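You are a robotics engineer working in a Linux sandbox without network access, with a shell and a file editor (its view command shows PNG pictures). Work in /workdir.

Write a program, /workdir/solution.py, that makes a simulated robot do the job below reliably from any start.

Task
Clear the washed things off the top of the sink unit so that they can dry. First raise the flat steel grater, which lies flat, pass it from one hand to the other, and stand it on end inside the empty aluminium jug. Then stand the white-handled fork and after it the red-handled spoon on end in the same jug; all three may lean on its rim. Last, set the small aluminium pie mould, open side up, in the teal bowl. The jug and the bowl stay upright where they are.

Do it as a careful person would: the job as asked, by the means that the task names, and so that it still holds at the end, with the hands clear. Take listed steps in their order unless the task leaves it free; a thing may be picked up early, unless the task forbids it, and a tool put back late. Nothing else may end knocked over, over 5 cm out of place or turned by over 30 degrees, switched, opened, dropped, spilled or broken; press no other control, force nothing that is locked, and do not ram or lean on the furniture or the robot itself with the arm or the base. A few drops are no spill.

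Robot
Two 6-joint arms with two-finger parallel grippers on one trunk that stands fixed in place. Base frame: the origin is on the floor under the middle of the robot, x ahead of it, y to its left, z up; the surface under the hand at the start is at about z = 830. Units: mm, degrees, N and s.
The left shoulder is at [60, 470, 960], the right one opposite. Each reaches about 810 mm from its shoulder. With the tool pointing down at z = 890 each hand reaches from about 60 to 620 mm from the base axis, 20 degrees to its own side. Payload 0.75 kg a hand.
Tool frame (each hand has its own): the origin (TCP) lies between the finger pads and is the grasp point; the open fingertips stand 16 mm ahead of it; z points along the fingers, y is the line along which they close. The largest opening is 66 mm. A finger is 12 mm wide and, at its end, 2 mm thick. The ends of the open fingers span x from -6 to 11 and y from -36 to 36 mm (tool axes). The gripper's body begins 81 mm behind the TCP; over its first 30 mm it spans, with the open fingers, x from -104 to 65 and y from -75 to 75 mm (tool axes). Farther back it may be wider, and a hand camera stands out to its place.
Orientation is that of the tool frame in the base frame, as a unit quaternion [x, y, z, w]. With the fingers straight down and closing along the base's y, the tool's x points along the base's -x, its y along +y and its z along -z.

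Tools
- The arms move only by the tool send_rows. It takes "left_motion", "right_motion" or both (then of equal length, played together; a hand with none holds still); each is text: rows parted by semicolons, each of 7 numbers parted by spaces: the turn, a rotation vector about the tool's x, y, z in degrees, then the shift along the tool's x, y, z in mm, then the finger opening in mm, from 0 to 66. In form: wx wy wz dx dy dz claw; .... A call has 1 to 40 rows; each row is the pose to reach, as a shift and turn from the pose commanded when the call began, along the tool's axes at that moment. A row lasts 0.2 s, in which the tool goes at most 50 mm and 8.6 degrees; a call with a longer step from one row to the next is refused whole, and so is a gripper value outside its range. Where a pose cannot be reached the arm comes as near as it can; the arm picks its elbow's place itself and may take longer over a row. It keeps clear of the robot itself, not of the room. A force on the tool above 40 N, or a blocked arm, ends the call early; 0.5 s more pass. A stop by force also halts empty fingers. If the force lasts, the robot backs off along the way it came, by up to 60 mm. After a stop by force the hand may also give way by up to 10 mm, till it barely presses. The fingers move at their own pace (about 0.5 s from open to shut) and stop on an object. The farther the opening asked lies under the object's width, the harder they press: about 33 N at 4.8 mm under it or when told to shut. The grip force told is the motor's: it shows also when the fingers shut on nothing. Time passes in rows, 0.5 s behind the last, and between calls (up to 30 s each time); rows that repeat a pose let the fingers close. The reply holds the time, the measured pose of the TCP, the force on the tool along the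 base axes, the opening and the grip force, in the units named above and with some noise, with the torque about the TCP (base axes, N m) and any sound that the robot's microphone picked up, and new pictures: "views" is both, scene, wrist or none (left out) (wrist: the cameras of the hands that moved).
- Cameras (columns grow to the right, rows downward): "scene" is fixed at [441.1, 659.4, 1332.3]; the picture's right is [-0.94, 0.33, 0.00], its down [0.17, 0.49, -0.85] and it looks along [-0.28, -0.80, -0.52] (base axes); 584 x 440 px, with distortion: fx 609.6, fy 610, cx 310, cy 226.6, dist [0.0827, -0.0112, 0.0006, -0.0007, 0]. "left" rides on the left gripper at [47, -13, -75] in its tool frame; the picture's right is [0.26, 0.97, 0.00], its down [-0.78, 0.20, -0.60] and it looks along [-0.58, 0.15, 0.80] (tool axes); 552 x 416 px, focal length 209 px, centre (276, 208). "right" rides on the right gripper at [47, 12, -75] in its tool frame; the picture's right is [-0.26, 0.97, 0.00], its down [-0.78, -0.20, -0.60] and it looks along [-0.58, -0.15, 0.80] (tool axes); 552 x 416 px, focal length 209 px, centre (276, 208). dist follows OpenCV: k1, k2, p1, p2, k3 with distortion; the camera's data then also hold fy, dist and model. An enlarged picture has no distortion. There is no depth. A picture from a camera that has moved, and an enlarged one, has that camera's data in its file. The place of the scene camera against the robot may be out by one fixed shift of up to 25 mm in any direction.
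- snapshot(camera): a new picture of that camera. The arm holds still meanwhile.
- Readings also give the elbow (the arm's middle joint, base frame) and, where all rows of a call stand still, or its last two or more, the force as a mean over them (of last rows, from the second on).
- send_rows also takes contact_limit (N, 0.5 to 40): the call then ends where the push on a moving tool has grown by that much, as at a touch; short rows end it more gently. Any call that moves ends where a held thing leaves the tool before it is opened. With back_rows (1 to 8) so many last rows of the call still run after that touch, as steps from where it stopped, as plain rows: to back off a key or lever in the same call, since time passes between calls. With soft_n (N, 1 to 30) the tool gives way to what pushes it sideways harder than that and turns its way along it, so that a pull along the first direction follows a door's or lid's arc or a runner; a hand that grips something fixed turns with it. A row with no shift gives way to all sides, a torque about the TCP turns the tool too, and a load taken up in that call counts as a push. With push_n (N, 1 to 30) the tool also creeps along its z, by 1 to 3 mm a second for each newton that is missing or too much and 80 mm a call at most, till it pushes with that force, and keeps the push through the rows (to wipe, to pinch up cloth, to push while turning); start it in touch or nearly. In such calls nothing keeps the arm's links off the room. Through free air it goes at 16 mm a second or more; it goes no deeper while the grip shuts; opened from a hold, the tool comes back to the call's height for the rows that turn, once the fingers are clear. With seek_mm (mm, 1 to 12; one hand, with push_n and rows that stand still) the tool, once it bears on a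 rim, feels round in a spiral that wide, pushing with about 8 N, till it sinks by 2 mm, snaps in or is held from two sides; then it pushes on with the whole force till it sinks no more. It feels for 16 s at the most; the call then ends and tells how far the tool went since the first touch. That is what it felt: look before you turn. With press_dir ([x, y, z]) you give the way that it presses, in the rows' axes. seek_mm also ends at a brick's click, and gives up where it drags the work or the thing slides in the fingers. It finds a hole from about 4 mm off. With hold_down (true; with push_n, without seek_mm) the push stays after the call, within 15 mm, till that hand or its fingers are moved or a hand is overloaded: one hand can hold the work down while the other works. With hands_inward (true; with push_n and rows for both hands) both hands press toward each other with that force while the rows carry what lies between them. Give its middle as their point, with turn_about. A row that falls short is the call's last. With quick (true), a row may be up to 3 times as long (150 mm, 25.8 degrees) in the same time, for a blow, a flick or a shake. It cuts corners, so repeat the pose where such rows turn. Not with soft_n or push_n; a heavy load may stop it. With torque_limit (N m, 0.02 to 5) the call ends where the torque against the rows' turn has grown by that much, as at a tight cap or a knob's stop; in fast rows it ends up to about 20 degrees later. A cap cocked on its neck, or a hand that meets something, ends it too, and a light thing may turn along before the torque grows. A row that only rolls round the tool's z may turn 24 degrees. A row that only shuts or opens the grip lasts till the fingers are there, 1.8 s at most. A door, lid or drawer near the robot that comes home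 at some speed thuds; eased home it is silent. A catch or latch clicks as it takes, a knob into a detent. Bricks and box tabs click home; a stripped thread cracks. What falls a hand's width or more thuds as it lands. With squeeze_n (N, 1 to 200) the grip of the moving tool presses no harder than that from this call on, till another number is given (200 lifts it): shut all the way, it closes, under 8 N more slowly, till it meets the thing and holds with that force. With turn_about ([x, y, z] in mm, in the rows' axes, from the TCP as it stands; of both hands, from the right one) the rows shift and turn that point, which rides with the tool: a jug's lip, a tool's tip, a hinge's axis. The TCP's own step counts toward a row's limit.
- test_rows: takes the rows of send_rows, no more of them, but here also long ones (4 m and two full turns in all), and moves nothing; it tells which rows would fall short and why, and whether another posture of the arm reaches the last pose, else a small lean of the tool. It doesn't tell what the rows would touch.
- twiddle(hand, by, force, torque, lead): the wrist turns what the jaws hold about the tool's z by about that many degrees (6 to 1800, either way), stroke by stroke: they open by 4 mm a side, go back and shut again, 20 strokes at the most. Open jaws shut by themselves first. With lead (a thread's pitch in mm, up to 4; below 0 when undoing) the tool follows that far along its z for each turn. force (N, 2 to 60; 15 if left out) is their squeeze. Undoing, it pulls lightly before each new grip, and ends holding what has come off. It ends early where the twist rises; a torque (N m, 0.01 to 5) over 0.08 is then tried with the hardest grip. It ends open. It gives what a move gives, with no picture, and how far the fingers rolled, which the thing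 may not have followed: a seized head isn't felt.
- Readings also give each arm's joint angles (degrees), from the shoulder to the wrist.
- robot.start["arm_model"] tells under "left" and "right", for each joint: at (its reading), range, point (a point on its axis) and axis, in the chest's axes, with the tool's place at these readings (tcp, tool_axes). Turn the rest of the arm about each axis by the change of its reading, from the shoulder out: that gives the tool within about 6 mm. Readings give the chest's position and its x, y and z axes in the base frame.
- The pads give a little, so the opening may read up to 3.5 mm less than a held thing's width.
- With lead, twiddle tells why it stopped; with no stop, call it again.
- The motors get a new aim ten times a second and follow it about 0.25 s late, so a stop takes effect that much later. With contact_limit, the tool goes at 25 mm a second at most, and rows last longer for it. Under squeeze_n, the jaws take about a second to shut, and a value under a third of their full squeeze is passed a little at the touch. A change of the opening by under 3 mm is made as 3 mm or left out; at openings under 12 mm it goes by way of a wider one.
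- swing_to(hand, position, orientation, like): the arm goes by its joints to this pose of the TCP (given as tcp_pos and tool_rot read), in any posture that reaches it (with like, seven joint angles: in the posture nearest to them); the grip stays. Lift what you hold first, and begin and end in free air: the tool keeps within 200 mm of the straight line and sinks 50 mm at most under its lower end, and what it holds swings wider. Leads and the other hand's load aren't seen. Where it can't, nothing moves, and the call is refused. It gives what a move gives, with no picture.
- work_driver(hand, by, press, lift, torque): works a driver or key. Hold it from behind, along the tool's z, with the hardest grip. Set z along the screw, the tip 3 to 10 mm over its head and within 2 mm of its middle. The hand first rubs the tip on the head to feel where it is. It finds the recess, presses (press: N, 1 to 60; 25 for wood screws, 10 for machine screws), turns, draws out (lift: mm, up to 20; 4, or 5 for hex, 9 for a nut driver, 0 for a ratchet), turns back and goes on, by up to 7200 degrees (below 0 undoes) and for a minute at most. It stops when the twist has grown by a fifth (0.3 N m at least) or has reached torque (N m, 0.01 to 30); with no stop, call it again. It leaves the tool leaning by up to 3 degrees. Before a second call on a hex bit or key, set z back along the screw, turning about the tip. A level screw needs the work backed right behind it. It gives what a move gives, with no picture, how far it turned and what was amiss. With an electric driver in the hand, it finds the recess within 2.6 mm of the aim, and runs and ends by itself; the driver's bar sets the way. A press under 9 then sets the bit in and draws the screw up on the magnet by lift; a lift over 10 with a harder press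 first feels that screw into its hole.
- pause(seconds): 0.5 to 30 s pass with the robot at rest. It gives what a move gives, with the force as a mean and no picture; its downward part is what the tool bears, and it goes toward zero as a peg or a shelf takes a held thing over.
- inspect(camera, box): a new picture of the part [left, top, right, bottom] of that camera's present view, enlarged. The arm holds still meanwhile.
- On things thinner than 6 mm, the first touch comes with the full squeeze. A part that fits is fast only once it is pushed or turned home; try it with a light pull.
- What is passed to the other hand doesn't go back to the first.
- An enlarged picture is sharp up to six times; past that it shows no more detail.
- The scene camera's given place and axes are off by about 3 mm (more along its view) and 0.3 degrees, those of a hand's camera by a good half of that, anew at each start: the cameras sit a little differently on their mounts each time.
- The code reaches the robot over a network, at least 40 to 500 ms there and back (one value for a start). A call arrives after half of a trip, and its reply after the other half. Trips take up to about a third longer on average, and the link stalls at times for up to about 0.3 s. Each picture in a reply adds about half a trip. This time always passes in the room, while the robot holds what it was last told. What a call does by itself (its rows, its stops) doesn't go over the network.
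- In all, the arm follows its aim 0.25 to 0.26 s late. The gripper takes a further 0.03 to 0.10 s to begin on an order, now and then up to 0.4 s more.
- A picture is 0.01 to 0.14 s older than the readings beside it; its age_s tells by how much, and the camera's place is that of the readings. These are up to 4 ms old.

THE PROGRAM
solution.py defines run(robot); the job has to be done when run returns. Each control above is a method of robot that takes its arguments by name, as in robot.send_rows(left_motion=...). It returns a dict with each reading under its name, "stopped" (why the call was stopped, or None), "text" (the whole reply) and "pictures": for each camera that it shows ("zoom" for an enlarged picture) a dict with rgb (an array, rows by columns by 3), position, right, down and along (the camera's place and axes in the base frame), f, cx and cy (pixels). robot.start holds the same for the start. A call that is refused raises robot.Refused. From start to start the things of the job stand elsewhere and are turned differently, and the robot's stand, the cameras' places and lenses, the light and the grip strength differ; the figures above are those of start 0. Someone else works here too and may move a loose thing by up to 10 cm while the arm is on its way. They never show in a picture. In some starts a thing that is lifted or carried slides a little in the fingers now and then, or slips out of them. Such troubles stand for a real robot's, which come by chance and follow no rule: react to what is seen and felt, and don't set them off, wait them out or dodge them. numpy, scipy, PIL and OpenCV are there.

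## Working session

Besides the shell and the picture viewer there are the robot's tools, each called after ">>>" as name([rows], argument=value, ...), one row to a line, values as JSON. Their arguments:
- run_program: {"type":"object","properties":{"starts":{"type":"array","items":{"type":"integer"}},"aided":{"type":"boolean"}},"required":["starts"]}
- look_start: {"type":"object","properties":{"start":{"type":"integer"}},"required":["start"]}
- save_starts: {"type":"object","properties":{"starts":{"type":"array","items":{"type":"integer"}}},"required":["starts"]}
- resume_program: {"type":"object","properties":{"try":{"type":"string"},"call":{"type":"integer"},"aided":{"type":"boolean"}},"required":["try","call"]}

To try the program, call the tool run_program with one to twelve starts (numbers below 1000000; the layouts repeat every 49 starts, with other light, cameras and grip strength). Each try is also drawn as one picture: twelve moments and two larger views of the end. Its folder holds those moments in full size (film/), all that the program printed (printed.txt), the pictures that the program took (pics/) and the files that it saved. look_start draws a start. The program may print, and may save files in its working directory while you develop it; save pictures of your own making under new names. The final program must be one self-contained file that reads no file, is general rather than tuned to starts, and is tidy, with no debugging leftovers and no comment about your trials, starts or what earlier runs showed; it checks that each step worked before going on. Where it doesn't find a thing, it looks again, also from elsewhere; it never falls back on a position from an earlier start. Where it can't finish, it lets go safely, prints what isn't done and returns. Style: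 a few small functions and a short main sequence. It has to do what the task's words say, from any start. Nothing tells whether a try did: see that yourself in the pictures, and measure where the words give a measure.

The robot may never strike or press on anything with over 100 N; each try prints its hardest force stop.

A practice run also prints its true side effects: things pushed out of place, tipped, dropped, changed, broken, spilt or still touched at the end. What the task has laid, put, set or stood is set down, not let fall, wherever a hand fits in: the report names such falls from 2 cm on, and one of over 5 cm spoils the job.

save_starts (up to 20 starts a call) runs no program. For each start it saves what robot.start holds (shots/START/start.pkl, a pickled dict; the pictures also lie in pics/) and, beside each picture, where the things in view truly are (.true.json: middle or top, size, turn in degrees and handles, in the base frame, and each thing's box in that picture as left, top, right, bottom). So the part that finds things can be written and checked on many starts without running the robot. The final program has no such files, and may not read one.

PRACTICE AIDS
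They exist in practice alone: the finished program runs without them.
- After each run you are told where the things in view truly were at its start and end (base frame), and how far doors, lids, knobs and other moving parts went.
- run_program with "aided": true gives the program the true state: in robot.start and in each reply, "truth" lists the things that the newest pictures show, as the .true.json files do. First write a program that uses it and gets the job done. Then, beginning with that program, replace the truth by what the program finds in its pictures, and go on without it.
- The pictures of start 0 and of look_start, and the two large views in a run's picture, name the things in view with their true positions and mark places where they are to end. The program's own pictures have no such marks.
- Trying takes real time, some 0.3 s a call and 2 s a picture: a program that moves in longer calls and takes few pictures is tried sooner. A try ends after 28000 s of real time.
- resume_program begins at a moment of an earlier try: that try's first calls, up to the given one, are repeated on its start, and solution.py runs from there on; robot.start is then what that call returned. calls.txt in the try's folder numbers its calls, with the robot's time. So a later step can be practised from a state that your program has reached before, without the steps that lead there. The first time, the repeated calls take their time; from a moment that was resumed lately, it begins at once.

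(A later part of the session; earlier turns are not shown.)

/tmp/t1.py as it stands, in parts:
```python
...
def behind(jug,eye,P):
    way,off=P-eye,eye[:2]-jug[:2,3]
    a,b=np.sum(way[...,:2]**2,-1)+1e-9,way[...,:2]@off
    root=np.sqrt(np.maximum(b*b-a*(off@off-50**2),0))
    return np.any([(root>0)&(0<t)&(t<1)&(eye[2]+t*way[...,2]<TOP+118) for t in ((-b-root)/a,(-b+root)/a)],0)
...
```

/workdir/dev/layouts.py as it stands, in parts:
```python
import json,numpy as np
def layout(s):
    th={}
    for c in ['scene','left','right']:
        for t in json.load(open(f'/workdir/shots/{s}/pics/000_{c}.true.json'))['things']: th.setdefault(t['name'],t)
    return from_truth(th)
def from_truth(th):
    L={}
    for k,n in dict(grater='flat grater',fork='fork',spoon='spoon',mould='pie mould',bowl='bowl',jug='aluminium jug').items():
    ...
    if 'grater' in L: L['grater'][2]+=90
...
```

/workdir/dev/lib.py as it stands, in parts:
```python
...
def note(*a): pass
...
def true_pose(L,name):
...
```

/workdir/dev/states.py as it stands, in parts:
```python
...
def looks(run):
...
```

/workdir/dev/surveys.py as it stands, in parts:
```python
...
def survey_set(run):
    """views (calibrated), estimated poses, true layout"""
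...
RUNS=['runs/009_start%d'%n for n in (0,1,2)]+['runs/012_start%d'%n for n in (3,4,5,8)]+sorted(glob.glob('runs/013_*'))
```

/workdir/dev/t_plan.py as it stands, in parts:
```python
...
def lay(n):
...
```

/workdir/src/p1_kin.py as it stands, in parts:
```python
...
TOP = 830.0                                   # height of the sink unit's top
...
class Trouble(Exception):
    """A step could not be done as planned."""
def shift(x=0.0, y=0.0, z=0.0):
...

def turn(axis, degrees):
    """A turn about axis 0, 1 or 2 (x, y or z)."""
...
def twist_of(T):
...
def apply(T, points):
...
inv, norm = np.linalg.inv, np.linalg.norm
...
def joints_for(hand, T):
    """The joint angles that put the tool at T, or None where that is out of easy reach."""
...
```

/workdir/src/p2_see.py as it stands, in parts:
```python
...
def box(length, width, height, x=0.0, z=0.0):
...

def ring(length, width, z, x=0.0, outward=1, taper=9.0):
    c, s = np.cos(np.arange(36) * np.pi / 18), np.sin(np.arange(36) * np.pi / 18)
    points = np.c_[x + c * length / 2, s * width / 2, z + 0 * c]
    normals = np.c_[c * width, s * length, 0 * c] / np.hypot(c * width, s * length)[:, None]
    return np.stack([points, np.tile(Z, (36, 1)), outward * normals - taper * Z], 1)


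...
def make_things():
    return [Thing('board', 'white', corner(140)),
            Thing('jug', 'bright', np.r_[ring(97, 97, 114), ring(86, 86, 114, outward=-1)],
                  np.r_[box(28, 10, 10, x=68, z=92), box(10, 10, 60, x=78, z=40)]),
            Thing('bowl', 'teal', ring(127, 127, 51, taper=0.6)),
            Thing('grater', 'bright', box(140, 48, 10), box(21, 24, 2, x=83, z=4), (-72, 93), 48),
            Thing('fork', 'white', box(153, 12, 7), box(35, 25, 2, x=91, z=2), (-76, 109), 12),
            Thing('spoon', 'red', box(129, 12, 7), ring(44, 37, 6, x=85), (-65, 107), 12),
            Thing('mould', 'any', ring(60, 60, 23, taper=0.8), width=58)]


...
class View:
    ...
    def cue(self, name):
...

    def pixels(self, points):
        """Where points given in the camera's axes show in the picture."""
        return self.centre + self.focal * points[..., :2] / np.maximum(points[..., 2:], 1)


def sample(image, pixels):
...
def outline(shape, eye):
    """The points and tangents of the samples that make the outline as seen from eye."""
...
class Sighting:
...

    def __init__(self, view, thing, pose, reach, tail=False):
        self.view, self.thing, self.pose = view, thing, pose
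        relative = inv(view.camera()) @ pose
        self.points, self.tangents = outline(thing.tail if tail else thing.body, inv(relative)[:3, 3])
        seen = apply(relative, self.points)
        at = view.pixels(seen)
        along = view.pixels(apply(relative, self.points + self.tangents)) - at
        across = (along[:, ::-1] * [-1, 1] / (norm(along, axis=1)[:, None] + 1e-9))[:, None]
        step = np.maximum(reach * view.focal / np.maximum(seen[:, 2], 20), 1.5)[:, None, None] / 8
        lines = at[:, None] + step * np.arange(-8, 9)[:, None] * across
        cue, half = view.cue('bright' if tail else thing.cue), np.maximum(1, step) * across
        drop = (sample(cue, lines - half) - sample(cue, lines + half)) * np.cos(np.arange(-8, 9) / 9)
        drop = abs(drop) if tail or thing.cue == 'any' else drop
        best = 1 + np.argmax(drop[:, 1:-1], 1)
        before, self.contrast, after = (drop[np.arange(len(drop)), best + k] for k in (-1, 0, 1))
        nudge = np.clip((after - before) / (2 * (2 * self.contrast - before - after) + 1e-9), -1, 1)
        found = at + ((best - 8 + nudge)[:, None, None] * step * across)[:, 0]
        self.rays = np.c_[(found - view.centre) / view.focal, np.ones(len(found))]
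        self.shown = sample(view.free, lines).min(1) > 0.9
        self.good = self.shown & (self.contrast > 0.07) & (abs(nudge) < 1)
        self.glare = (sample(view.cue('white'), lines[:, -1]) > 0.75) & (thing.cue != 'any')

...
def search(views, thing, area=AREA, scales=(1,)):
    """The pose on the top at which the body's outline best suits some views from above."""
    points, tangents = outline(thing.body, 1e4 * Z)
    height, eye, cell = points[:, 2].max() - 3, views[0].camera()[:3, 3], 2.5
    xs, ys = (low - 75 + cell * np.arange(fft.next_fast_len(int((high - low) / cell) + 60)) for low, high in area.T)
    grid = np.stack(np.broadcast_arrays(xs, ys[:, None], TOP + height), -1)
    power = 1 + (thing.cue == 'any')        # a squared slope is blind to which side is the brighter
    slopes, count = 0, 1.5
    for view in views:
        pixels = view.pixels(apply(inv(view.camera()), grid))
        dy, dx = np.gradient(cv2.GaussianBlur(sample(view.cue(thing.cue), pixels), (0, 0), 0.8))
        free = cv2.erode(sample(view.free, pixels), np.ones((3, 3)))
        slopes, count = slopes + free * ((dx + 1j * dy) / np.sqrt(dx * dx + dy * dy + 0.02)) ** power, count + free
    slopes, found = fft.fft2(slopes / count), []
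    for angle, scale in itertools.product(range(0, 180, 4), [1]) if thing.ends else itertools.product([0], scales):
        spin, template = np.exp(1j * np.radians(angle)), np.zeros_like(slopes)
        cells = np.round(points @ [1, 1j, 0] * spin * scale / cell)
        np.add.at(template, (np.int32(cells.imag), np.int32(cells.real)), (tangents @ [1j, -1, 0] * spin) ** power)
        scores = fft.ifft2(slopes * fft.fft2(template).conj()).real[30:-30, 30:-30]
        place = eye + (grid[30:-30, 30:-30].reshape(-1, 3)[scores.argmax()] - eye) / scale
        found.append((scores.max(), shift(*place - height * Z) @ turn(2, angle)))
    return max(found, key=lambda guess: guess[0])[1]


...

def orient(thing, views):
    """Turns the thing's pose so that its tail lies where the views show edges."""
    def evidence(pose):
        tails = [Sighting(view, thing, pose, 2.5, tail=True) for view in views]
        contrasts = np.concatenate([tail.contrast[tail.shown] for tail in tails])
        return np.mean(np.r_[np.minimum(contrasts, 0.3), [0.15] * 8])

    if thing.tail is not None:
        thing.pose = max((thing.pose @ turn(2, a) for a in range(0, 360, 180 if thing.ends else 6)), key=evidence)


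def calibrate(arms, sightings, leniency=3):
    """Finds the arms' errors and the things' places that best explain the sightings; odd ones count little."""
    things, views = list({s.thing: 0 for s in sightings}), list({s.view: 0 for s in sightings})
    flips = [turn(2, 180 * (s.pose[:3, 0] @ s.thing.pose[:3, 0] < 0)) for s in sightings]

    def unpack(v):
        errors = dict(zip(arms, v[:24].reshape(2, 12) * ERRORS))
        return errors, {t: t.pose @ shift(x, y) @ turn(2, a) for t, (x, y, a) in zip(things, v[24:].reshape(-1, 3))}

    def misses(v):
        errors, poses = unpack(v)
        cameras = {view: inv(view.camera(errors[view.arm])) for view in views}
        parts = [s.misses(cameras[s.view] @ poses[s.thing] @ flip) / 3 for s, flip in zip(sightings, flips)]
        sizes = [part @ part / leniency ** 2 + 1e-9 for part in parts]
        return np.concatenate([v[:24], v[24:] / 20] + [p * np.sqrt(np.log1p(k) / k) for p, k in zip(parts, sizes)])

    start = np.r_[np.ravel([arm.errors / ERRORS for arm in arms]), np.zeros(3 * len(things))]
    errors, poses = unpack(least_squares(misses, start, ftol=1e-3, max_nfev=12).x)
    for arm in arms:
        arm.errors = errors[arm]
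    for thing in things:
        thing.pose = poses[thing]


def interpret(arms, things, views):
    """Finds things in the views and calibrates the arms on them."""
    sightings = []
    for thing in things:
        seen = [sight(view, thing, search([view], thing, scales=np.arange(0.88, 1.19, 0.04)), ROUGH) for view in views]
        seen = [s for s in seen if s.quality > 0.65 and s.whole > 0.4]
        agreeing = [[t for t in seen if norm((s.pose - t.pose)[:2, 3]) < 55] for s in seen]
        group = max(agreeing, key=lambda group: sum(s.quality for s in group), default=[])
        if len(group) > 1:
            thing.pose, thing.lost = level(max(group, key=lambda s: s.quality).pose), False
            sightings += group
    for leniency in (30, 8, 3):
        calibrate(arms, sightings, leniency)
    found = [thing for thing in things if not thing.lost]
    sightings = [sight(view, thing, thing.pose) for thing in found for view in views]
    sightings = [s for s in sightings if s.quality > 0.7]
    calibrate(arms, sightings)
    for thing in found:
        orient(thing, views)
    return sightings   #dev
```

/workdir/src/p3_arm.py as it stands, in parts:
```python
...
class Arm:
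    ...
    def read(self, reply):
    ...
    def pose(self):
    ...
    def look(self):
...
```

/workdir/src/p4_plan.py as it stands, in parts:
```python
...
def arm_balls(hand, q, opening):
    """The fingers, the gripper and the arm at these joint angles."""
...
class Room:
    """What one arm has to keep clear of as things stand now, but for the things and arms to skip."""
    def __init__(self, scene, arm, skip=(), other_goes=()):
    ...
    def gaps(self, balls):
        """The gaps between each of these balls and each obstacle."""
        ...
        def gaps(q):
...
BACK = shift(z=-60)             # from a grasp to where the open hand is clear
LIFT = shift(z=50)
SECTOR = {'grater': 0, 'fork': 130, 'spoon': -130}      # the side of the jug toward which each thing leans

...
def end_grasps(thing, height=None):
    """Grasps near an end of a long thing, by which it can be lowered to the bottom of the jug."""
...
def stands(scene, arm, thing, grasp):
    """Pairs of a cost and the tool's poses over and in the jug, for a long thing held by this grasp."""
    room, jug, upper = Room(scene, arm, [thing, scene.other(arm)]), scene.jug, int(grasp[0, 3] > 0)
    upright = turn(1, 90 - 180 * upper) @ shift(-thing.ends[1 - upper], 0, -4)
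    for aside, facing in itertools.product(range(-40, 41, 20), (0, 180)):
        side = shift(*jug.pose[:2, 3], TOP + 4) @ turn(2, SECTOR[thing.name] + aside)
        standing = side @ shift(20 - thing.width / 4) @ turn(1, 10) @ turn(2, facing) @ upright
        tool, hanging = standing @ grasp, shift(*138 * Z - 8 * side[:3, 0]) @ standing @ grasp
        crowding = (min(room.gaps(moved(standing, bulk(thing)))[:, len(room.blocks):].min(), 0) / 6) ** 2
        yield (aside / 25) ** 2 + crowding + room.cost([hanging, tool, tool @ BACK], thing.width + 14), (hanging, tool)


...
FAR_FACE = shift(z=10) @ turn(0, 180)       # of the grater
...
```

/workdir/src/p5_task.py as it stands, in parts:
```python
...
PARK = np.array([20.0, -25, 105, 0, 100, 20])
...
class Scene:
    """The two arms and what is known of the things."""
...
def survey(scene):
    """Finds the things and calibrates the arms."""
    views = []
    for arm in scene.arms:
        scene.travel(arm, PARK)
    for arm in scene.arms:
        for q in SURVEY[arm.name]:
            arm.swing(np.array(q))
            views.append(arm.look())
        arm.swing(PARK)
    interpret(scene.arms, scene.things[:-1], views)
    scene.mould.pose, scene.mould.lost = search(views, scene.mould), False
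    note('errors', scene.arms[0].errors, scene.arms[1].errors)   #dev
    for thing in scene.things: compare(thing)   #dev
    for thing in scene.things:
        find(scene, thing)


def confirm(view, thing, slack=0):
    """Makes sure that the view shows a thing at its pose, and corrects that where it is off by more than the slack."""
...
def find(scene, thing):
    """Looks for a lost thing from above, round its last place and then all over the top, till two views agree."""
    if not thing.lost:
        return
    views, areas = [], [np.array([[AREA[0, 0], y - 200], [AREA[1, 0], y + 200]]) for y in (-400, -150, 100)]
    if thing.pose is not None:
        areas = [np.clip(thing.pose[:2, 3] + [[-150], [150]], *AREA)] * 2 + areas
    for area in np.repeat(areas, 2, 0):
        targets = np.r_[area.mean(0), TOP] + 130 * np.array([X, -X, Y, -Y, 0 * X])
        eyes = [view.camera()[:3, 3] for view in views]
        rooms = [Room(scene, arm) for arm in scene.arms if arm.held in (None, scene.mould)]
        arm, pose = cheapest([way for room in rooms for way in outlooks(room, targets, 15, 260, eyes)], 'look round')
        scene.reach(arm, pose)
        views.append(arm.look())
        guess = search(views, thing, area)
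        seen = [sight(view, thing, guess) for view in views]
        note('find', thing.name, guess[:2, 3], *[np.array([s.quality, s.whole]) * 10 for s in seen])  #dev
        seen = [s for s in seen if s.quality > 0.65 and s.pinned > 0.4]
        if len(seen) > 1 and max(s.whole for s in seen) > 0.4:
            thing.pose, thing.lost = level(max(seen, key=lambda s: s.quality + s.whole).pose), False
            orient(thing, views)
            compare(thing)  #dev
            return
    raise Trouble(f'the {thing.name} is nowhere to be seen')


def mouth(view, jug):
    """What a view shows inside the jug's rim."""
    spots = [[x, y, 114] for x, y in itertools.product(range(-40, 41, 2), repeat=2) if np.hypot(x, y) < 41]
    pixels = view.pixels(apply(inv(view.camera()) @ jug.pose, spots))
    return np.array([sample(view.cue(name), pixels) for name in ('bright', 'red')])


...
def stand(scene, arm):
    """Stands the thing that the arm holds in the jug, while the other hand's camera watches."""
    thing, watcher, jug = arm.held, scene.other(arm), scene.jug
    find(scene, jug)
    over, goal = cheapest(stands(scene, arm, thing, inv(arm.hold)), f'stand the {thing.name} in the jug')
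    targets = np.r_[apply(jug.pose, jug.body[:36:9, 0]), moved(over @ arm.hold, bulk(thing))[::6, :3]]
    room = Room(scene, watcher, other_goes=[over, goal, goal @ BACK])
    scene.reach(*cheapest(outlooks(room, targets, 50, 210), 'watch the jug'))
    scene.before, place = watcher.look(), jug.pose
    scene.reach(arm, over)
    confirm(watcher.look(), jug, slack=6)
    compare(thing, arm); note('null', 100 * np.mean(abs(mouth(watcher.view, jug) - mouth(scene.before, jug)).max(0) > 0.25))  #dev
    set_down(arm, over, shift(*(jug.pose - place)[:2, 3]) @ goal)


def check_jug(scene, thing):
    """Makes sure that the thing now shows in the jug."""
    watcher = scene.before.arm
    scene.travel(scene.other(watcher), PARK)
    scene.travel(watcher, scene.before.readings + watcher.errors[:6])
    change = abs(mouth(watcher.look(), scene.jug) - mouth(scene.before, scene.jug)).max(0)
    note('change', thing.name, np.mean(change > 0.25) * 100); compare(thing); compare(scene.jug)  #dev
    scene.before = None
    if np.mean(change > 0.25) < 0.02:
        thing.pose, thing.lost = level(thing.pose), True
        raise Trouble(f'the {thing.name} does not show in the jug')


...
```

```bash
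cd /workdir; for f in /tmp/t1.py /tmp/t3.py /tmp/t4.py dev/t_plan.py dev/surveys.py dev/states.py dev/lib.py dev/show.py; do echo "#### $f"; cat $f; done; ls runs
```

```text
#### /tmp/t1.py
import sys; sys.path.insert(0,'/workdir/dev')
from surveys import *
def edges(view,sig=1.2,eps=0.02):
    key=('e',sig,eps)
    if key not in view.cues:
        dy,dx=np.gradient(view.cue('bright')); g=dx+1j*dy
        view.cues[key]=ndimage.gaussian_filter(g*g/(abs(g)**2+eps**2*4),sig)
    return view.cues[key]
def behind(jug,eye,P):
    way,off=P-eye,eye[:2]-jug[:2,3]
    a,b=np.sum(way[...,:2]**2,-1)+1e-9,way[...,:2]@off
    root=np.sqrt(np.maximum(b*b-a*(off@off-50**2),0))
    return np.any([(root>0)&(0<t)&(t<1)&(eye[2]+t*way[...,2]<TOP+118) for t in ((-b-root)/a,(-b+root)/a)],0)
def likeness(views,shape,poses,jug,**k):
    total,count=0,8
    points,first,second=np.einsum('nij,skj->knsi',poses[:,:3,:3],shape); points=points+poses[:,None,:3,3]
    tangents=np.cross(first,second)
    for view in views:
        camera=view.camera(); rays=camera[:3,3]-points
        at,on=(view.pixels(apply(inv(camera),p)) for p in (points,points+tangents/20))
        weight=(np.sum(first*rays,-1)>0)*(np.sum(second*rays,-1)<=0)*sample(view.free,at)*~behind(jug,camera[:3,3],points)
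        direction=np.exp(-2j*np.angle((on-at)@[1,1j]))
        total,count=total-np.sum(weight*(sample(edges(view,**k),at)*direction).real,1),count+weight.sum(1)
    return total/count
if __name__=='__main__':
  T={t.name:t for t in make_things()}
  for run in RUNS:
    V,P,L=survey_set(run); out=run[5:].ljust(12)
    for n in ('grater','fork','spoon'):
        tp=true_pose(L,n); p=P[n] if P[n][:3,0]@tp[:3,0]>0 else P[n]@turn(2,180)
        s=likeness(V,T[n].tail,np.array([p@turn(2,a)@shift(d) for a in (0,180) for d in (-3,0,3)]),P['jug']).reshape(2,3).max(1)
        out+=f' {n[0]} {s[0]:.2f}/{s[1]:.2f}'+('!' if s[1]>s[0]-.05 else ' ')
    A=np.arange(0,360,4); c=shift(*P['jug'][:3,3])@turn(2,L['jug'][2])
    s=likeness(V,T['jug'].tail,np.array([c@turn(2,a) for a in A]),P['jug']); near=(A<14)|(A>346)
    print(out,f'jug {s[near].max():.2f}/{s[(A>25)&(A<335)].max():.2f} at {A[s.argmax()]} old {twist_of(inv(c)@P["jug"])[2]:.0f}',flush=True)
#### /tmp/t3.py
import sys; sys.path.insert(0,'/tmp')
from t1 import *
def rod(a,b,w=9):
    a,b=np.array(a,float),np.array(b,float); d=(b-a)/norm(b-a); u=np.cross(d,Y); F=[Y,u,-Y,-u]
    return np.array([[p+(f+g)*w/2*.85,f,g] for p in np.linspace(a,b,int(norm(b-a)/3)) for i,f in enumerate(F) for g in (F[i-1],F[(i+1)%4])])
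D=[survey_set(r) for r in RUNS]; A=np.arange(0,360,4); near=(A<14)|(A>346)
def test(name,sh,**k):
    R=[]
    for V,P,L in D:
        c=shift(*P['jug'][:3,3])@turn(2,L['jug'][2]); s=likeness(V,sh,np.array([c@turn(2,a) for a in A]),P['jug'],**k); R.append([s[near].max(),s[(A>25)&(A<335)].max()])
    R=np.array(R); d=R[:,0]-R[:,1]; print(name,k,'mean %.3f/%.3f margin min %.3f mean %.3f'%(*R.mean(0),d.min(),d.mean()),flush=True)
for z in (92,97,102): test('top%d'%z,rod([53,0,z],[73,0,z]))
for z in (28,34,40): test('low%d'%z,rod([50,0,z],[68,0,z]))
for x0,x1 in ((70,70),(74,74),(78,78),(72,78)): test('vert%d,%d'%(x0,x1),rod([x0,0,42],[x1,0,92]))
#### /tmp/t4.py
import sys; sys.path.insert(0,'/tmp')
from t1 import *
def field(view,cue,power,sig=1.0):
    key=(cue,power,sig)
    if key not in view.cues:
        dy,dx=np.gradient(view.cue(cue)); g=(dx+1j*dy)/np.sqrt(dx*dx+dy*dy+0.0016)
        view.cues[key]=ndimage.gaussian_filter(g**power,sig)
    return view.cues[key]
def like(views,shape,poses,jug,cue,power):
    total,count=0,8
    points,first,second=np.einsum('nij,skj->knsi',poses[:,:3,:3],shape); points=points+poses[:,None,:3,3]
    tangents=np.cross(first,second)
    for view in views:
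        camera=view.camera(); rays=camera[:3,3]-points
        at,on=(view.pixels(apply(inv(camera),p)) for p in (points,points+tangents/20))
        weight=(np.sum(first*rays,-1)>0)*(np.sum(second*rays,-1)<=0)*sample(view.free,at)*~behind(jug,camera[:3,3],points)
        direction=np.exp(-1j*power*(np.angle((on-at)@[1,1j])-np.pi/2))
        total,count=total+np.sum(weight*(sample(field(view,cue,power),at)*direction).real,1),count+weight.sum(1)
    return total/count
if __name__=='__main__':
  for run in sorted(glob.glob('runs/013_*'))+['runs/012_start6']:
    out=run[5:]
    for s in looks(run):
        v=s['view']; H=[a for a in s['A'].values() if a.held and a.name!=s['arm']]
        if not H or H[0].held.name=='mould': continue
        A=H[0]; th=A.held; P=A.pose@A.hold; jug=s['things']['jug']
        if norm((P-jug)[:2,3])>50 or P[2,3]<1000 or th.name not in s['truth'] or norm(v.camera()[:3,3]-P[:3,3])>380: continue
        angs=np.arange(-24,25,2); C=v.camera(); sh=[C[:3,:2]@[a,b] for a in range(-9,10,3) for b in range(-9,10,3)]
        poses=np.array([shift(*d)@A.pose@turn(1,a)@A.hold for a in angs for d in sh])
        long=th.body[abs(np.cross(th.body[:,1],th.body[:,2])[:,0])>.5]
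        sc=like([v],long,poses,jug,th.cue,2 if th.name=='grater' else 1).reshape(len(angs),-1).max(1)
        a=angs[np.argmax(sc-abs(angs)*.004)]; t=s['truth'][th.name]
        tilt=lambda P:np.degrees(np.arccos(abs(P[2,0]))) if th.name=='grater' else np.degrees(np.arccos(P[2,2]))
        out+=f" |{th.name[0]}{s['call']} y{abs(C[:3,2]@A.pose[:3,1]):.1f} a{a} {sc.max():.2f}/{sc[12]:.2f} e{t['tilt']-tilt(P):+.0f}>{t['tilt']-tilt(A.pose@turn(1,a)@A.hold):+.0f}"
    print(out,flush=True)
#### dev/t_plan.py
"""plans the whole job on true layouts with ideal arms (no rows): t_plan.py a b [move]"""
import sys; sys.path.insert(0,'/workdir/dev')
from lib import *
import time,types,lib
from layouts import layout
st=pickle.load(open('/workdir/shots/0/start.pkl','rb'))
class R: start=st
def follow(s,path,opening=None):
    s.readings=np.array(path[-1],float)
    if opening is not None: s.opening=opening
    s.gap=s.opening
    if s.held: s.held.pose=s.pose@s.hold
Arm.follow=follow; Arm.look=lambda s:types.SimpleNamespace(arm=s,readings=s.readings)
OUT=[]
def nt(*a):
    if a[0]=='cheapest': OUT.append('%s%.0f'%(''.join(w[0] for w in a[1].split()[:3] if w!='the'),a[2]))
    if a[0]=='pick': OUT.append('%s:x%.0f'%(a[1][0],a[2][3]))
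    if a[0]=='change': OUT.append('|')
    if a[0]=='TROUBLE': OUT.append('!!%s'%a[1])
lib.note=nt; lib.compare=lib.peek=lambda *a:None; lib.print=lambda *a:None
lib.mouth=lambda v,j:np.random.rand(2,100)
def conf(v,t,slack=0): t.lost=False
def close(arm,t,grasp): arm.grip(t.width); arm.held,arm.hold=t,inv(grasp)
lib.confirm=conf; lib.close_on=close; lib.find=lambda s,t:None
_sw=shortest_way
def sw(st,free):
    t=time.time(); w=_sw(st,free)
    if w is None or len(w)>2 or time.time()-t>1.5: OUT.append('<%s/%d,%.0fs>'%(None if w is None else len(w),len(st),time.time()-t))
    return w
lib.shortest_way=sw
def one(n,L):
    L['board']=np.array([L['grater'][0]-120,L['grater'][1]-339,0]); OUT.clear(); t0=time.time()
    def sv(scene):
        for a in scene.arms: a.readings=PARK.copy()
        for t in scene.things: t.pose,t.lost=true_pose(L,t.name),False
    lib.survey=sv; run(R)
    print(n,' '.join(OUT)[:260],f'{time.time()-t0:.0f}s',flush=True)
def lay(n):
    L=layout(n)
    if 'jug' not in L: L['jug']={5:np.array([336,-106,16.]),9:np.array([378,-88,-131.])}[n]
    return L
if __name__=='__main__':
    for n in map(int,sys.argv[1:]): one(n,lay(n))
#### dev/surveys.py
import sys; sys.path.insert(0,'/workdir/dev')
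from states import *
from layouts import layout
def survey_set(run):
    """views (calibrated), estimated poses, true layout"""
    arms,V,L=views_of(run); V=V[:10]; n=int(run.split('start')[1]); L=dict(layout(n%49),**L) if n%49<39 else L
    if os.path.exists(run+'/states.pkl'):
        S=load(run+'/states.pkl')[10]; P=S['things']
        for h in arms: arms[h].errors=S['arms'][h]['errors']
    else:
        P=pickle.load(open(run+'/poses2.pkl','rb')); E=pickle.load(open(run+'/cal2.pkl','rb'))
        for h in arms: arms[h].errors=E[h]
    return V,P,L
RUNS=['runs/009_start%d'%n for n in (0,1,2)]+['runs/012_start%d'%n for n in (3,4,5,8)]+sorted(glob.glob('runs/013_*'))
#### dev/states.py
"""views with program state and truth for a full run"""
import sys; sys.path.insert(0,'/workdir/dev')
from lib import *
NAMES = {'flat grater': 'grater', 'fork': 'fork', 'spoon': 'spoon', 'pie mould': 'mould', 'bowl': 'bowl', 'aluminium jug': 'jug'}
def looks(run):
    L=load(run); S=load(run+'/states.pkl'); out=[]
    for s in S:
        m,a,r=L[s['call']]; arms={}
        for h,d in s['arms'].items():
            A=arms[h]=FakeArm(h); A.__dict__.update(d); A.held={t.name:t for t in make_things()}.get(A.held); A.q=A.readings+A.errors[:6]; A.pose=tool_pose(h,A.q)
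        s['A']=arms; s['view']=View(arms[s['arm']],r['pictures'][s['arm']]); s['truth']={NAMES[t['name']]:t for t in r.get('truth') or [] if t['name'] in NAMES}; out.append(s)
    return out
#### dev/lib.py
import sys,os; sys.path.insert(0,'/workdir/dev')
from util import *
np.set_printoptions(linewidth=200,suppress=True,precision=1)
for _p in sorted(glob.glob('/workdir/src/p*.py')): exec(compile(open(_p).read(),_p,'exec'))
def note(*a): pass
class FakeArm:
    def __init__(s,name): s.name=name; s.errors=np.zeros(12); s.opening=s.gap=66; s.held=None
def views_of(run):
    V,L=survey_views(run); arms={h:FakeArm(h) for h in SIDE}; out=[]
    for h,q,p in V: arms[h].readings=q; out.append(View(arms[h],p))
    return arms,out,L
OFF={'grater':-11.3,'fork':-16.25,'spoon':-21.25}
def true_pose(L,name):
    x,y,a=L[name]
    if name=='grater': a+=180
    return shift(x,y,TOP)@turn(2,a)@shift(OFF.get(name,0))
def draw(im,view,shape,pose,col,k=1):
    rel=inv(view.camera())@pose; p,_=outline(shape,inv(rel)[:3,3])
    for u in view.pixels(apply(rel,p)): cv2.circle(im,tuple(np.int32(((u+.5)*k-.5)*16).tolist()),12,col,-1,cv2.LINE_AA,4)
#### dev/show.py
"""show.py run:call:thing ... -> v/m.png with the sighting's edges (green good, red shown but bad)"""
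import sys; sys.path.insert(0,'/workdir/dev')
from states import *
def overlay(v,S,k=1.15):
    im=cv2.resize(v.rgb[...,::-1],None,fx=k,fy=k,interpolation=cv2.INTER_CUBIC)
    for s in S:
        draw(im,v,s.thing.body,s.pose,(255,200,0),k)
        for r,g,sh in zip(s.rays,s.good,s.shown):
            if sh: cv2.circle(im,tuple(np.int32(((v.pixels(r*100)+.5)*k-.5)*16).tolist()),28,(0,255,0) if g else (0,0,255),-1,cv2.LINE_AA,4)
    return im
def grid(ims,n=3):
    while len(ims)%n: ims.append(ims[0]*0)
    cv2.imwrite('/workdir/v/m.png',np.vstack([np.hstack(ims[i:i+n]) for i in range(0,len(ims),n)]))
if __name__=='__main__':
    ims=[]; C={}
    for a in sys.argv[1:]:
        run,call,name=a.split(':'); C.setdefault(run,None); C[run]=C[run] or looks('/workdir/runs/'+run)
        s=[s for s in C[run] if s['call']==int(call)][0]; T={t.name:t for t in make_things()}
        S=[sight(s['view'],T[name],s['things'][name])] if name else []
        im=overlay(s['view'],S); cv2.putText(im,a+(' q%.2f p%.2f w%.2f'%(S[0].quality,S[0].pinned,S[0].whole) if S else ''),(5,15),0,.5,(0,255,255)); ims.append(im)
    grid(ims)
002_start1
004_start0
005_start0
006_start0
006_start2
006_start6
007_start0
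007_start2
007_start6
008_start2
009_start0
009_start1
009_start10
009_start11
009_start2
009_start3
009_start4
009_start5
009_start6
009_start7
009_start8
009_start9
010_start0
011_start0
011_start1
011_start2
011_start3
012_start10
012_start3
012_start4
012_start5
012_start6
012_start7
012_start8
012_start9
013_start10
013_start12
013_start13
013_start14
013_start16
013_start6
013_start7
013_start9
```

```bash
cd /workdir; cp -r src src_v4; python3 - <<'EOF'
import re
p='src/p2_see.py'; s=open(p).read()
s=s.replace('''def ring(length''','''def bar(x0, z0, x1, z1, width):
    """The lengthwise edges of a square bar in the x-z plane."""
    length = np.hypot(x1 - x0, z1 - z0)
    across = np.array([z0 - z1, 0, x1 - x0]) / length
    return np.array([[point + (a + b) * width / 2, *faces]
                     for point in np.linspace([x0, 0, z0], [x1, 0, z1], int(length / 3))
                     for a, b in itertools.product((Y, -Y), (across, -across)) for faces in ((a, b), (b, a))])


def ring(length''')
s=s.replace("np.r_[box(28, 10, 10, x=68, z=92), box(10, 10, 60, x=78, z=40)]),","np.r_[bar(53, 100, 73, 100, 8), bar(75, 92, 75, 42, 8), bar(68, 33, 50, 33, 8)]),")
s=s.replace('''    def pixels(self, points):''','''    def slopes(self, name, power):
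        """The cue's slopes as complex numbers up to 1 in size; squared, they don't tell which side is the brighter."""
        dy, dx = np.gradient(self.cue(name))
        return ndimage.gaussian_filter(((dx + 1j * dy) / np.sqrt(dx * dx + dy * dy + 0.0016)) ** power, 1.1)

    def pixels(self, points):''')
s=s.replace("def __init__(self, view, thing, pose, reach, tail=False):","def __init__(self, view, thing, pose, reach):")
s=s.replace("outline(thing.tail if tail else thing.body, inv","outline(thing.body, inv")
s=s.replace("view.cue('bright' if tail else thing.cue)","view.cue(thing.cue)")
s=s.replace("drop = abs(drop) if tail or thing.cue == 'any' else drop","drop = abs(drop) if thing.cue == 'any' else drop")
s=s.replace("before, self.contrast, after","before, contrast, after").replace("self.contrast","contrast")
a=s.index('def orient('); b=s.index('def calibrate(')
s=s[:a]+'''def behind(jug, eye, points):
    """Whether the jug's wall lies between the eye and each of the points."""
    if jug.pose is None:
        return np.False_
    rays, offset = points - eye, eye[:2] - jug.pose[:2, 3]
    a, b = np.sum(rays[..., :2] ** 2, -1) + 1e-9, rays[..., :2] @ offset
    root = np.sqrt(np.maximum(b * b - a * (offset @ offset - 50 ** 2), 0))
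    t = np.array([-b - root, -b + root]) / a        # where the rays cross the wall's cylinder
    return np.any((root > 0) & (0 < t) & (t < 1) & (eye[2] + t * rays[..., 2] < TOP + 118), 0)


def likeness(views, shape, poses, jug, cue='bright', power=2):
    """How well, up to 1, the edges in the views follow the shape's outline at each of these poses."""
    points, first, second = np.einsum('nij,skj->knsi', poses[:, :3, :3], shape)
    points, total, count = points + poses[:, None, :3, 3], 0, 8
    for view in views:
        camera = view.camera()
        rays = camera[:3, 3] - points
        at, ahead = (view.pixels(apply(inv(camera), p)) for p in (points, points + np.cross(first, second) / 20))
        weights = (np.sum(first * rays, -1) > 0) * (np.sum(second * rays, -1) <= 0) * sample(view.free, at)
        weights *= ~behind(jug, camera[:3, 3], points)
        slopes = sample(view.slopes(cue, power), at) * np.exp(-1j * power * np.angle((ahead - at) @ [-1j, 1]))
        total, count = total + np.sum(weights * slopes.real, 1), count + weights.sum(1)
    return total / count


def orient(thing, views, jug):
    """Turns the thing's pose so that its tail lies where the views show it."""
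    if thing.tail is not None:
        ways = itertools.product((0, 180), (-3, 0, 3)) if thing.ends else itertools.product(range(0, 360, 4), [0])
        turns = np.array([[turn(2, angle), turn(2, angle) @ shift(x)] for angle, x in ways])
        thing.pose = thing.pose @ turns[likeness(views, thing.tail, thing.pose @ turns[:, 1], jug).argmax(), 0]


'''+s[b:]
s=s.replace('''    for thing in found:
        orient(thing, views)
    return sightings   #dev''','''    return sightings   #dev''')
open(p,'w').write(s)

p='src/p5_task.py'; s=open(p).read()
s=s.replace('''    scene.mould.pose, scene.mould.lost = search(views, scene.mould), False
''','''    scene.mould.pose, scene.mould.lost = search(views, scene.mould), False
    for thing in scene.things:
        if not thing.lost:
            orient(thing, views, scene.jug)
''')
s=s.replace("            orient(thing, views)\n","            orient(thing, views, scene.jug)\n")
s=s.replace('''def mouth(view, jug):''','''def confirm_hold(view, arm, jug):
    """Makes sure that a utensil has not turned between the fingers, and corrects the hold where it has."""
    thing, angles = arm.held, np.arange(-24, 25, 2)
    asides = [shift(*view.camera()[:3, :2] @ aside) for aside in itertools.product(range(-9, 10, 3), repeat=2)]
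    poses = np.array([aside @ arm.pose @ turn(1, angle) @ arm.hold for angle in angles for aside in asides])
    sides = thing.body[~thing.body[:, 1:, 0].any(1)]
    scores = likeness([view], sides, poses, jug, thing.cue, 1).reshape(len(angles), -1).max(1) - abs(angles) / 250
    note('hold', thing.name, angles[scores.argmax()], 10 * scores.max(), 10 * scores[angles == 0])  #dev
    if scores.max() > scores[angles == 0] + 0.1 and abs(angles[scores.argmax()]) > 4:
        arm.hold = turn(1, angles[scores.argmax()]) @ arm.hold
        raise Trouble(f'the {thing.name} has turned in the {arm.name} hand')


def mouth(view, jug):''')
s=s.replace('''    confirm(watcher.look(), jug, slack=6)
''','''    confirm(watcher.look(), jug, slack=6)
    if thing is not scene.grater:
        confirm_hold(watcher.view, arm, jug)
''')
s=s.replace("if np.mean(change > 0.25) < 0.02:","if np.mean(change > 0.25) < 0.04:")
open(p,'w').write(s)

p='src/p4_plan.py'; s=open(p).read()
s=s.replace("SECTOR = {'grater': 0, 'fork': 130, 'spoon': -130}      # the side of the jug toward which each thing leans",
"# Toward which side of the jug each thing leans, how far from the middle its foot stands, and by how much it leans.\nSTANCES = {'grater': (0, 0, 13), 'fork': (135, 19, 9), 'spoon': (-135, 19, 9)}")
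s=s.replace("    upright = turn(1, 90 - 180 * upper)","    sector, foot, lean = STANCES[thing.name]\n    upright = turn(1, 90 - 180 * upper)")
s=s.replace("turn(2, SECTOR[thing.name] + aside)","turn(2, sector + aside)").replace("shift(20 - thing.width / 4) @ turn(1, 10)","shift(foot) @ turn(1, lean)")
s=s.replace("shift(*138 * Z - 8 * side[:3, 0])","shift(*138 * Z - foot * 0.4 * side[:3, 0])")
open(p,'w').write(s)
EOF
cat > /tmp/t5.py <<'EOF'
import sys; sys.path.insert(0,'/workdir/dev')
from surveys import *
import lib,time
for run in RUNS:
    V,P,L=survey_set(run); out=run[5:].ljust(12); T={t.name:t for t in make_things()}; T['jug'].pose=P['jug']; t0=time.time()
    for n in ('grater','fork','spoon','jug'):
        T[n].pose=P[n]; orient(T[n],V,T['jug']); out+=' %s %.0f'%(n,twist_of(inv(true_pose(L,n))@T[n].pose)[2])
    out+=' %.1fs'%(time.time()-t0)
    if '013' in run:
      for s in looks(run):
        v=s['view']; H=[a for a in s['A'].values() if a.held and a.name!=s['arm']]
        if not H or H[0].held.name in('mould','grater'): continue
        A=H[0]; th=A.held; Pz=A.pose@A.hold; T['jug'].pose=jug=s['things']['jug']
        if norm((Pz-jug)[:2,3])>50 or Pz[2,3]<1000 or th.name not in s['truth'] or norm(v.camera()[:3,3]-Pz[:3,3])>380: continue
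        N=[]; lib.note=lambda *a:N.append(a); t0=time.time()
        try: confirm_hold(v,A,T['jug']); r=''
        except Trouble: r='!'
        out+=' |%s%s %d %.1f/%.1f %.1fs'%(r,th.name[0],N[0][2],N[0][3],N[0][4][0],time.time()-t0)
    print(out,flush=True)
EOF
OMP_NUM_THREADS=1 timeout 550 python3 /tmp/t5.py
```

```text
009_start0   grater -0 fork -0 spoon 0 jug 2 1.2s
009_start1   grater -0 fork -0 spoon -1 jug -2 0.8s
009_start2   grater 0 fork 0 spoon 0 jug 1 0.8s
012_start3   grater 0 fork 1 spoon 0 jug -1 0.9s
012_start4   grater -0 fork -0 spoon -1 jug -1 0.9s
012_start5   grater -1 fork -0 spoon -1 jug -0 1.1s
012_start8   grater -0 fork 0 spoon -1 jug 1 0.9s
013_start10  grater 1 fork 2 spoon 1 jug -1 0.9s |f 0 3.8/3.8 0.5s |s 0 5.5/5.5 0.3s
013_start12  grater -0 fork -0 spoon 0 jug 2 0.9s |f -2 4.2/3.5 0.5s |s 0 6.2/6.2 0.2s
013_start13  grater -0 fork -0 spoon 0 jug 2 1.1s |f -2 3.3/3.2 0.5s |s 0 6.2/6.2 0.3s
013_start14  grater -0 fork 1 spoon -0 jug 1 1.4s |f 0 5.4/5.4 0.7s |s 0 5.8/5.8 0.5s
013_start16  grater 1 fork 1 spoon 1 jug 3 1.5s |f 0 4.2/4.2 0.6s |s 0 4.1/4.1 0.5s
013_start6   grater 1 fork 1 spoon 1 jug 0 1.4s |f 0 4.2/4.2 0.8s |s -4 6.0/4.9 0.4s |!s -14 5.7/1.6 0.4s |!s -14 6.5/3.1 0.5s |!s -12 6.5/3.1 0.4s |!s -14 6.4/2.7 0.4s |!s -14 6.5/3.6 0.5s |!s -14 6.5/3.5 0.4s
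013_start7   grater 1 fork 1 spoon 1 jug 1 1.3s |f 0 3.7/3.7 0.5s |s 0 5.0/5.0 0.5s
013_start9   grater -0 fork -0 spoon -1 jug 2 1.3s |f 4 2.5/1.8 0.6s |s 0 7.1/7.1 0.4s
```

```bash
cd /workdir; sed -i 's/^lib.confirm=conf;/lib.confirm_hold=lambda *a:None; lib.confirm=conf;/' dev/t_plan.py; grep -n "confirm" dev/mock2.py; export OMP_NUM_THREADS=1; (timeout 560 python3 dev/t_plan.py $(seq 0 19) > /tmp/pa.txt 2>&1 &) ; timeout 560 python3 dev/t_plan.py $(seq 20 38) > /tmp/pb.txt 2>&1; sleep 15; cat /tmp/pa.txt /tmp/pb.txt
```

```text
16:        if t.name==os.environ.get('FAIL'): raise g['Trouble']('mock confirm')
18:    g['interpret']=interp; g['search']=lambda *a,**k:g['shift'](*L['mould'][:2],830); g['confirm']=conf; g['close_on']=close
0 tg3 l:x-48 pg0 tg30 sg29 wj5 | tf1 l:x-52 sf1 wj1 | ts3 r:x-44 ss3 wj2 <4/30,2s> | tm0 r:x0 sm0 16s
1 tg0 l:x5 pg0 tg38 sg35 wj11 | tf1 l:x-52 sf1 wj1 | ts6 r:x-44 ss4 wj1 | tm0 r:x0 sm0 13s
2 tg0 l:x-15 pg0 tg30 sg28 wj4 | tf1 l:x-52 sf1 wj1 | ts1 r:x-44 ss1 wj1 <3/36,1s> | tm0 r:x0 sm0 14s
3 tg0 l:x-15 pg0 tg35 sg35 wj5 | tf1 l:x-52 sf1 wj1 | ts3 r:x-44 ss3 wj1 <3/29,1s> | tm0 r:x0 sm0 10s
4 tg0 l:x-15 pg0 tg35 sg35 wj3 | tf0 l:x-52 sf0 wj1 | ts4 r:x-44 ss1 wj2 <3/42,1s> | tm0 r:x0 sm0 12s
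5 tg2 l:x-48 pg0 tg28 sg28 wj6 | tf0 l:x-52 sf0 wj1 | ts24 r:x-28 ss5 wj2 <3/45,0s> | tm1 r:x0 sm0 13s
6 tg1 l:x-35 pg0 tg30 sg28 wj2 | tf0 l:x-36 sf0 wj1 | ts4 r:x-44 ss1 wj1 | tm0 r:x0 sm0 12s
7 tg1 l:x-15 pg0 tg30 sg28 wj4 | tf1 l:x-52 sf1 wj1 <3/68,0s> | ts3 r:x-44 ss3 wj1 <3/41,1s> | tm0 r:x0 sm0 12s
8 tg0 l:x-15 pg0 tg30 sg28 wj4 | tf0 l:x-52 sf0 wj1 <3/62,1s> | ts47 r:x-28 ss16 wj2 <3/37,0s> | tm0 r:x0 sm0 9s
9 tg0 l:x-15 pg0 tg28 sg28 wj6 | tf3 r:x62 sf2 wj4 | ts6 r:x-44 ss4 wj2 <3/36,0s> | tm0 r:x0 sm0 10s
10 tg1 l:x-35 pg0 tg30 sg28 wj3 | tf1 l:x-36 sf0 wj1 | ts1 r:x-44 ss1 wj1 <3/45,0s> | tm0 r:x0 sm0 9s
11 tg1 l:x-35 pg0 tg30 sg28 wj2 | tf0 l:x-36 sf0 wj1 | ts1 r:x-44 ss1 wj1 | tm0 r:x0 sm0 8s
12 tg0 l:x-15 pg0 tg30 sg28 wj4 | tf0 l:x-36 sf0 wj1 | ts3 r:x-44 ss1 wj2 <3/44,0s> | tm0 r:x0 sm0 8s
13 tg0 l:x5 pg0 tg30 sg28 wj12 | tf0 l:x-52 sf0 wj1 | ts5 r:x-44 ss1 wj2 <3/46,1s> | tm0 r:x0 sm0 10s
14 tg0 l:x5 pg0 tg32 sg30 wj7 | tf0 l:x-36 sf0 wj1 | ts5 r:x-44 ss2 wj2 | tm0 r:x0 sm0 9s
15 tg0 l:x5 pg0 tg30 sg28 wj13 | tf0 l:x-52 sf0 wj1 | ts1 r:x-44 ss1 wj2 | tm0 r:x0 sm0 10s
16 tg0 l:x5 pg0 tg31 sg29 wj5 | tf0 l:x-52 sf0 wj1 | ts2 r:x-44 ss1 wj2 <4/45,1s> | tm0 r:x0 sm0 9s
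17 tg0 l:x5 pg0 tg29 sg28 wj4 | tf1 l:x-52 sf1 wj2 | ts3 r:x-44 ss2 wj2 <4/30,2s> | tm0 r:x0 sm0 15s
18 tg6 l:x-35 pg0 tg28 sg28 wj4 | tf1 l:x-36 sf1 wj1 | ts6 r:x-44 ss2 wj2 | tm0 r:x0 sm0 15s
19 tg1 l:x-35 pg0 tg30 sg28 wj9 | tf1 l:x-36 sf0 wj1 | ts5 r:x-44 ss0 wj1 <3/37,1s> | tm0 r:x0 sm0 15s
20 tg0 l:x-15 pg0 tg30 sg30 wj5 | tf0 l:x-36 sf0 wj1 | ts49 r:x54 ss48 wj2 | tm0 r:x0 sm0 14s
21 tg0 l:x-15 pg0 tg35 sg35 wj14 | tf0 l:x-36 sf0 wj1 | ts1 r:x-44 ss0 wj1 | tm0 r:x0 sm0 14s
22 tg3 l:x-48 pg0 tg28 sg28 wj4 | tf1 l:x-52 sf1 wj1 | ts2 r:x-44 ss2 wj1 <3/36,1s> | tm0 r:x0 sm0 17s
23 tg0 l:x-15 pg0 tg30 sg28 wj4 <3/42,1s> | tf1 l:x-36 sf0 wj1 | ts8 r:x-44 ss1 wj2 | tm0 r:x0 sm0 15s
24 tg0 l:x5 pg0 tg30 sg28 wj13 | tf1 l:x-52 sf1 wj1 | ts4 r:x-44 ss4 wj2 <3/43,1s> | tm0 r:x0 sm0 12s
25 tg0 l:x-15 pg0 tg30 sg28 wj2 | tf0 l:x-36 sf0 wj1 | ts1 r:x-44 ss1 wj2 <3/38,1s> | tm0 r:x0 sm0 11s
26 tg0 l:x-15 pg0 tg30 sg28 wj3 | tf0 l:x-52 sf0 wj1 <2/67,2s> | ts1 r:x-44 ss1 wj2 | tm0 r:x0 sm0 16s
27 tg0 l:x-15 pg0 tg28 sg28 wj4 | tf0 l:x-52 sf0 wj1 | ts11 r:x-28 ss5 wj2 | tm0 r:x0 sm0 12s
28 tg0 l:x-15 pg0 tg30 sg28 wj2 | tf0 l:x-36 sf0 wj1 | ts8 r:x-28 ss5 wj1 | tm0 r:x0 sm0 10s
29 tg0 l:x-15 pg0 tg35 sg35 wj11 | tf0 l:x-36 sf0 wj1 | ts1 r:x-44 ss1 wj1 | tm0 r:x0 sm0 12s
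30 tg4 l:x-48 pg0 tg36 sg36 wj4 | tf1 l:x-52 sf1 wj1 | ts46 r:x54 ss46 wj1 | tm0 r:x0 sm0 9s
31 tg0 l:x-15 pg0 tg30 sg28 wj12 <3/46,1s> | tf1 l:x-52 sf1 wj1 | ts2 r:x-44 ss1 wj1 <3/40,2s> | tm0 r:x0 sm0 11s
32 tg4 l:x-48 pg0 tg36 sg36 wj4 | tf1 l:x-52 sf1 wj2 | ts1 r:x-44 ss1 wj2 <3/39,0s> | tm0 r:x0 sm0 11s
33 tg1 l:x-15 pg0 tg30 sg28 wj4 | tf1 l:x-52 sf1 wj1 | ts2 r:x-44 ss2 wj1 <3/40,1s> | tm0 r:x0 sm0 10s
34 tg0 l:x-15 pg0 tg30 sg28 wj4 | tf0 l:x-52 sf0 wj1 | ts27 r:x-44 ss3 wj1 <None/36,0s> | tm0 r:x0 sm0 10s
35 tg4 l:x5 pg0 tg29 sg28 wj3 <3/71,1s> | tf1 l:x-52 sf1 wj1 <3/65,1s> | ts2 r:x-44 ss2 wj2 <2/66,4s> | tm0 r:x0 sm0 18s
36 tg1 l:x-35 pg0 tg30 sg28 wj4 | tf0 l:x-52 sf0 wj1 | ts5 r:x-44 ss1 wj2 | tm0 r:x0 sm0 15s
37 tg0 l:x-15 pg0 tg30 sg28 wj5 | tf0 l:x-52 sf0 wj1 <3/57,1s> | ts2 r:x-44 ss1 wj1 <3/53,1s> | tm0 r:x0 sm0 14s
38 tg0 l:x-15 pg0 tg30 sg28 wj6 | tf0 l:x-52 sf0 wj1 | ts1 r:x-44 ss0 wj1 <3/38,1s> | tm0 r:x0 sm0 12s
```

```bash
cd /workdir; cat > /tmp/t6.py <<'EOF'
import sys; sys.path.insert(0,'/workdir/dev')
from t_plan import *
import lib
sc=Scene(R); L=lay(2); L['board']=np.array([L['grater'][0]-120,L['grater'][1]-339,0])
for a in sc.arms: a.readings=PARK.copy()
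for t in sc.things: t.pose,t.lost=true_pose(L,t.name),False
arm=sc.arms[1]
for st in ((0,8,10),(0,0,13),(0,2,12),(0,-4,14)):
  STANCES['grater']=st
  for g in FAR_FACE@end_grasps(sc.grater,5):
    c,(h,t)=min(stands(sc,arm,sc.grater,g),key=lambda p:p[0])
    if c<60:
        room=Room(sc,arm,[sc.grater,sc.arms[0]]); G=[room.gaps(arm_balls('right',joints_for('right',p),62)) for p in (h,t,t@BACK)]
        print(st,twist_of(g)[:3],'%.0f'%c,[('%.1f'%g.min(),np.unravel_index(g.argmin(),g.shape)[0]) for g in G],t[:3,3],t[:3,2],joints_for('right',t))
EOF
python3 /tmp/t6.py
```

```text
(0, 8, 10) [-0. -5. -0.] 55 [('60.0', np.int64(48)), ('-2.0', np.int64(15)), ('19.4', np.int64(2))] [348.4 -32.4 960.9] [ 0.9  0.3 -0.3] [  73.9   21.7  111.1 -104.1   53.6  -47.4]
(0, 8, 10) [  31.3   -0.  -177.3] 48 [('60.0', np.int64(48)), ('-0.3', np.int64(1)), ('30.5', np.int64(10))] [350.3 -43.2 960.9] [ 0.9 -0.  -0.5] [ 74.6  24.9  94.3 -68.7  63.6 110. ]
(0, 8, 10) [ -0. -20.  -0.] 20 [('60.0', np.int64(48)), ('4.5', np.int64(9)), ('34.9', np.int64(9))] [348.4 -32.4 960.9] [ 0.8  0.3 -0.5] [ 71.6  17.9 105.8 -80.1  43.5 -71.2]
(0, 8, 10) [  54.1   -0.  -171.7] 48 [('60.0', np.int64(48)), ('-2.0', np.int64(1)), ('41.6', np.int64(10))] [350.3 -43.2 960.9] [ 0.7 -0.  -0.7] [ 70.8  23.2  88.4 -49.4  61.6  92.8]
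(0, 8, 10) [ -0. -35.  -0.] 25 [('60.0', np.int64(48)), ('1.7', np.int64(0)), ('45.2', np.int64(0))] [350.3 -43.2 960.9] [ 0.7 -0.  -0.7] [ 70.8  23.2  88.4 -49.4  61.6 -87.2]
(0, 0, 13) [-0. -5. -0.] 50 [('60.0', np.int64(48)), ('-1.1', np.int64(6)), ('21.3', np.int64(2))] [347.1 -32.9 959.5] [ 0.9  0.3 -0.3] [  73.7   20.7  110.6 -100.3   51.2  -51. ]
(0, 0, 13) [  31.3   -0.  -177.3] 59 [('60.0', np.int64(48)), ('-2.3', np.int64(1)), ('31.3', np.int64(10))] [348.9 -43.2 959.5] [ 0.8 -0.  -0.5] [ 74.1  24.4  93.4 -65.1  62.8 107. ]
(0, 0, 13) [ -0. -20.  -0.] 28 [('60.0', np.int64(48)), ('2.1', np.int64(9)), ('35.6', np.int64(0))] [347.1 -32.9 959.5] [ 0.8  0.3 -0.5] [ 71.2  17.5 104.7 -74.5  42.7 -76.6]
(0, 0, 13) [ -0. -35.  -0.] 35 [('60.0', np.int64(48)), ('-0.2', np.int64(0)), ('45.6', np.int64(0))] [348.9 -43.2 959.5] [ 0.7 -0.  -0.7] [ 70.   23.1  87.2 -45.5  61.8 -90.3]
(0, 2, 12) [-0. -5. -0.] 52 [('60.0', np.int64(48)), ('-1.3', np.int64(6)), ('20.7', np.int64(2))] [346.9 -33.  960. ] [ 0.9  0.3 -0.3] [  73.9   21.   110.9 -101.6   52.1  -49.7]
(0, 2, 12) [  31.3   -0.  -177.3] 55 [('60.0', np.int64(48)), ('-1.7', np.int64(1)), ('31.0', np.int64(1))] [348.7 -43.2 960. ] [ 0.8 -0.  -0.5] [ 74.4  24.5  93.8 -66.3  63.1 108. ]
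(0, 2, 12) [ -0. -20.  -0.] 26 [('60.0', np.int64(48)), ('2.8', np.int64(9)), ('35.4', np.int64(0))] [346.9 -33.  960. ] [ 0.8  0.3 -0.5] [ 71.4  17.5 105.2 -76.4  43.  -74.7]
(0, 2, 12) [  54.1   -0.  -171.7] 55 [('60.0', np.int64(48)), ('-3.0', np.int64(1)), ('42.0', np.int64(10))] [348.7 -43.2 960. ] [ 0.7 -0.  -0.7] [ 70.3  23.1  87.7 -46.8  61.7  90.8]
(0, 2, 12) [ -0. -35.  -0.] 32 [('60.0', np.int64(48)), ('0.4', np.int64(0)), ('45.5', np.int64(0))] [348.7 -43.2 960. ] [ 0.7 -0.  -0.7] [ 70.3  23.1  87.7 -46.8  61.7 -89.2]
(0, -4, 14) [-0. -5. -0.] 50 [('60.0', np.int64(48)), ('-0.9', np.int64(6)), ('21.8', np.int64(2))] [345.4 -33.5 958.9] [ 0.9  0.3 -0.3] [ 73.8  20.3 110.6 -98.9  50.6 -52.2]
(0, -4, 14) [ -0. -20.  -0.] 33 [('60.0', np.int64(48)), ('1.2', np.int64(0)), ('35.7', np.int64(9))] [345.4 -33.5 958.9] [ 0.8  0.3 -0.6] [ 71.1  17.3 104.5 -72.7  42.6 -78.2]
(0, -4, 14) [ -0. -35.  -0.] 40 [('60.0', np.int64(48)), ('-0.9', np.int64(0)), ('45.6', np.int64(0))] [347.1 -43.2 958.9] [ 0.7 -0.  -0.8] [ 69.9  23.1  87.  -44.3  62.  -91.2]
```

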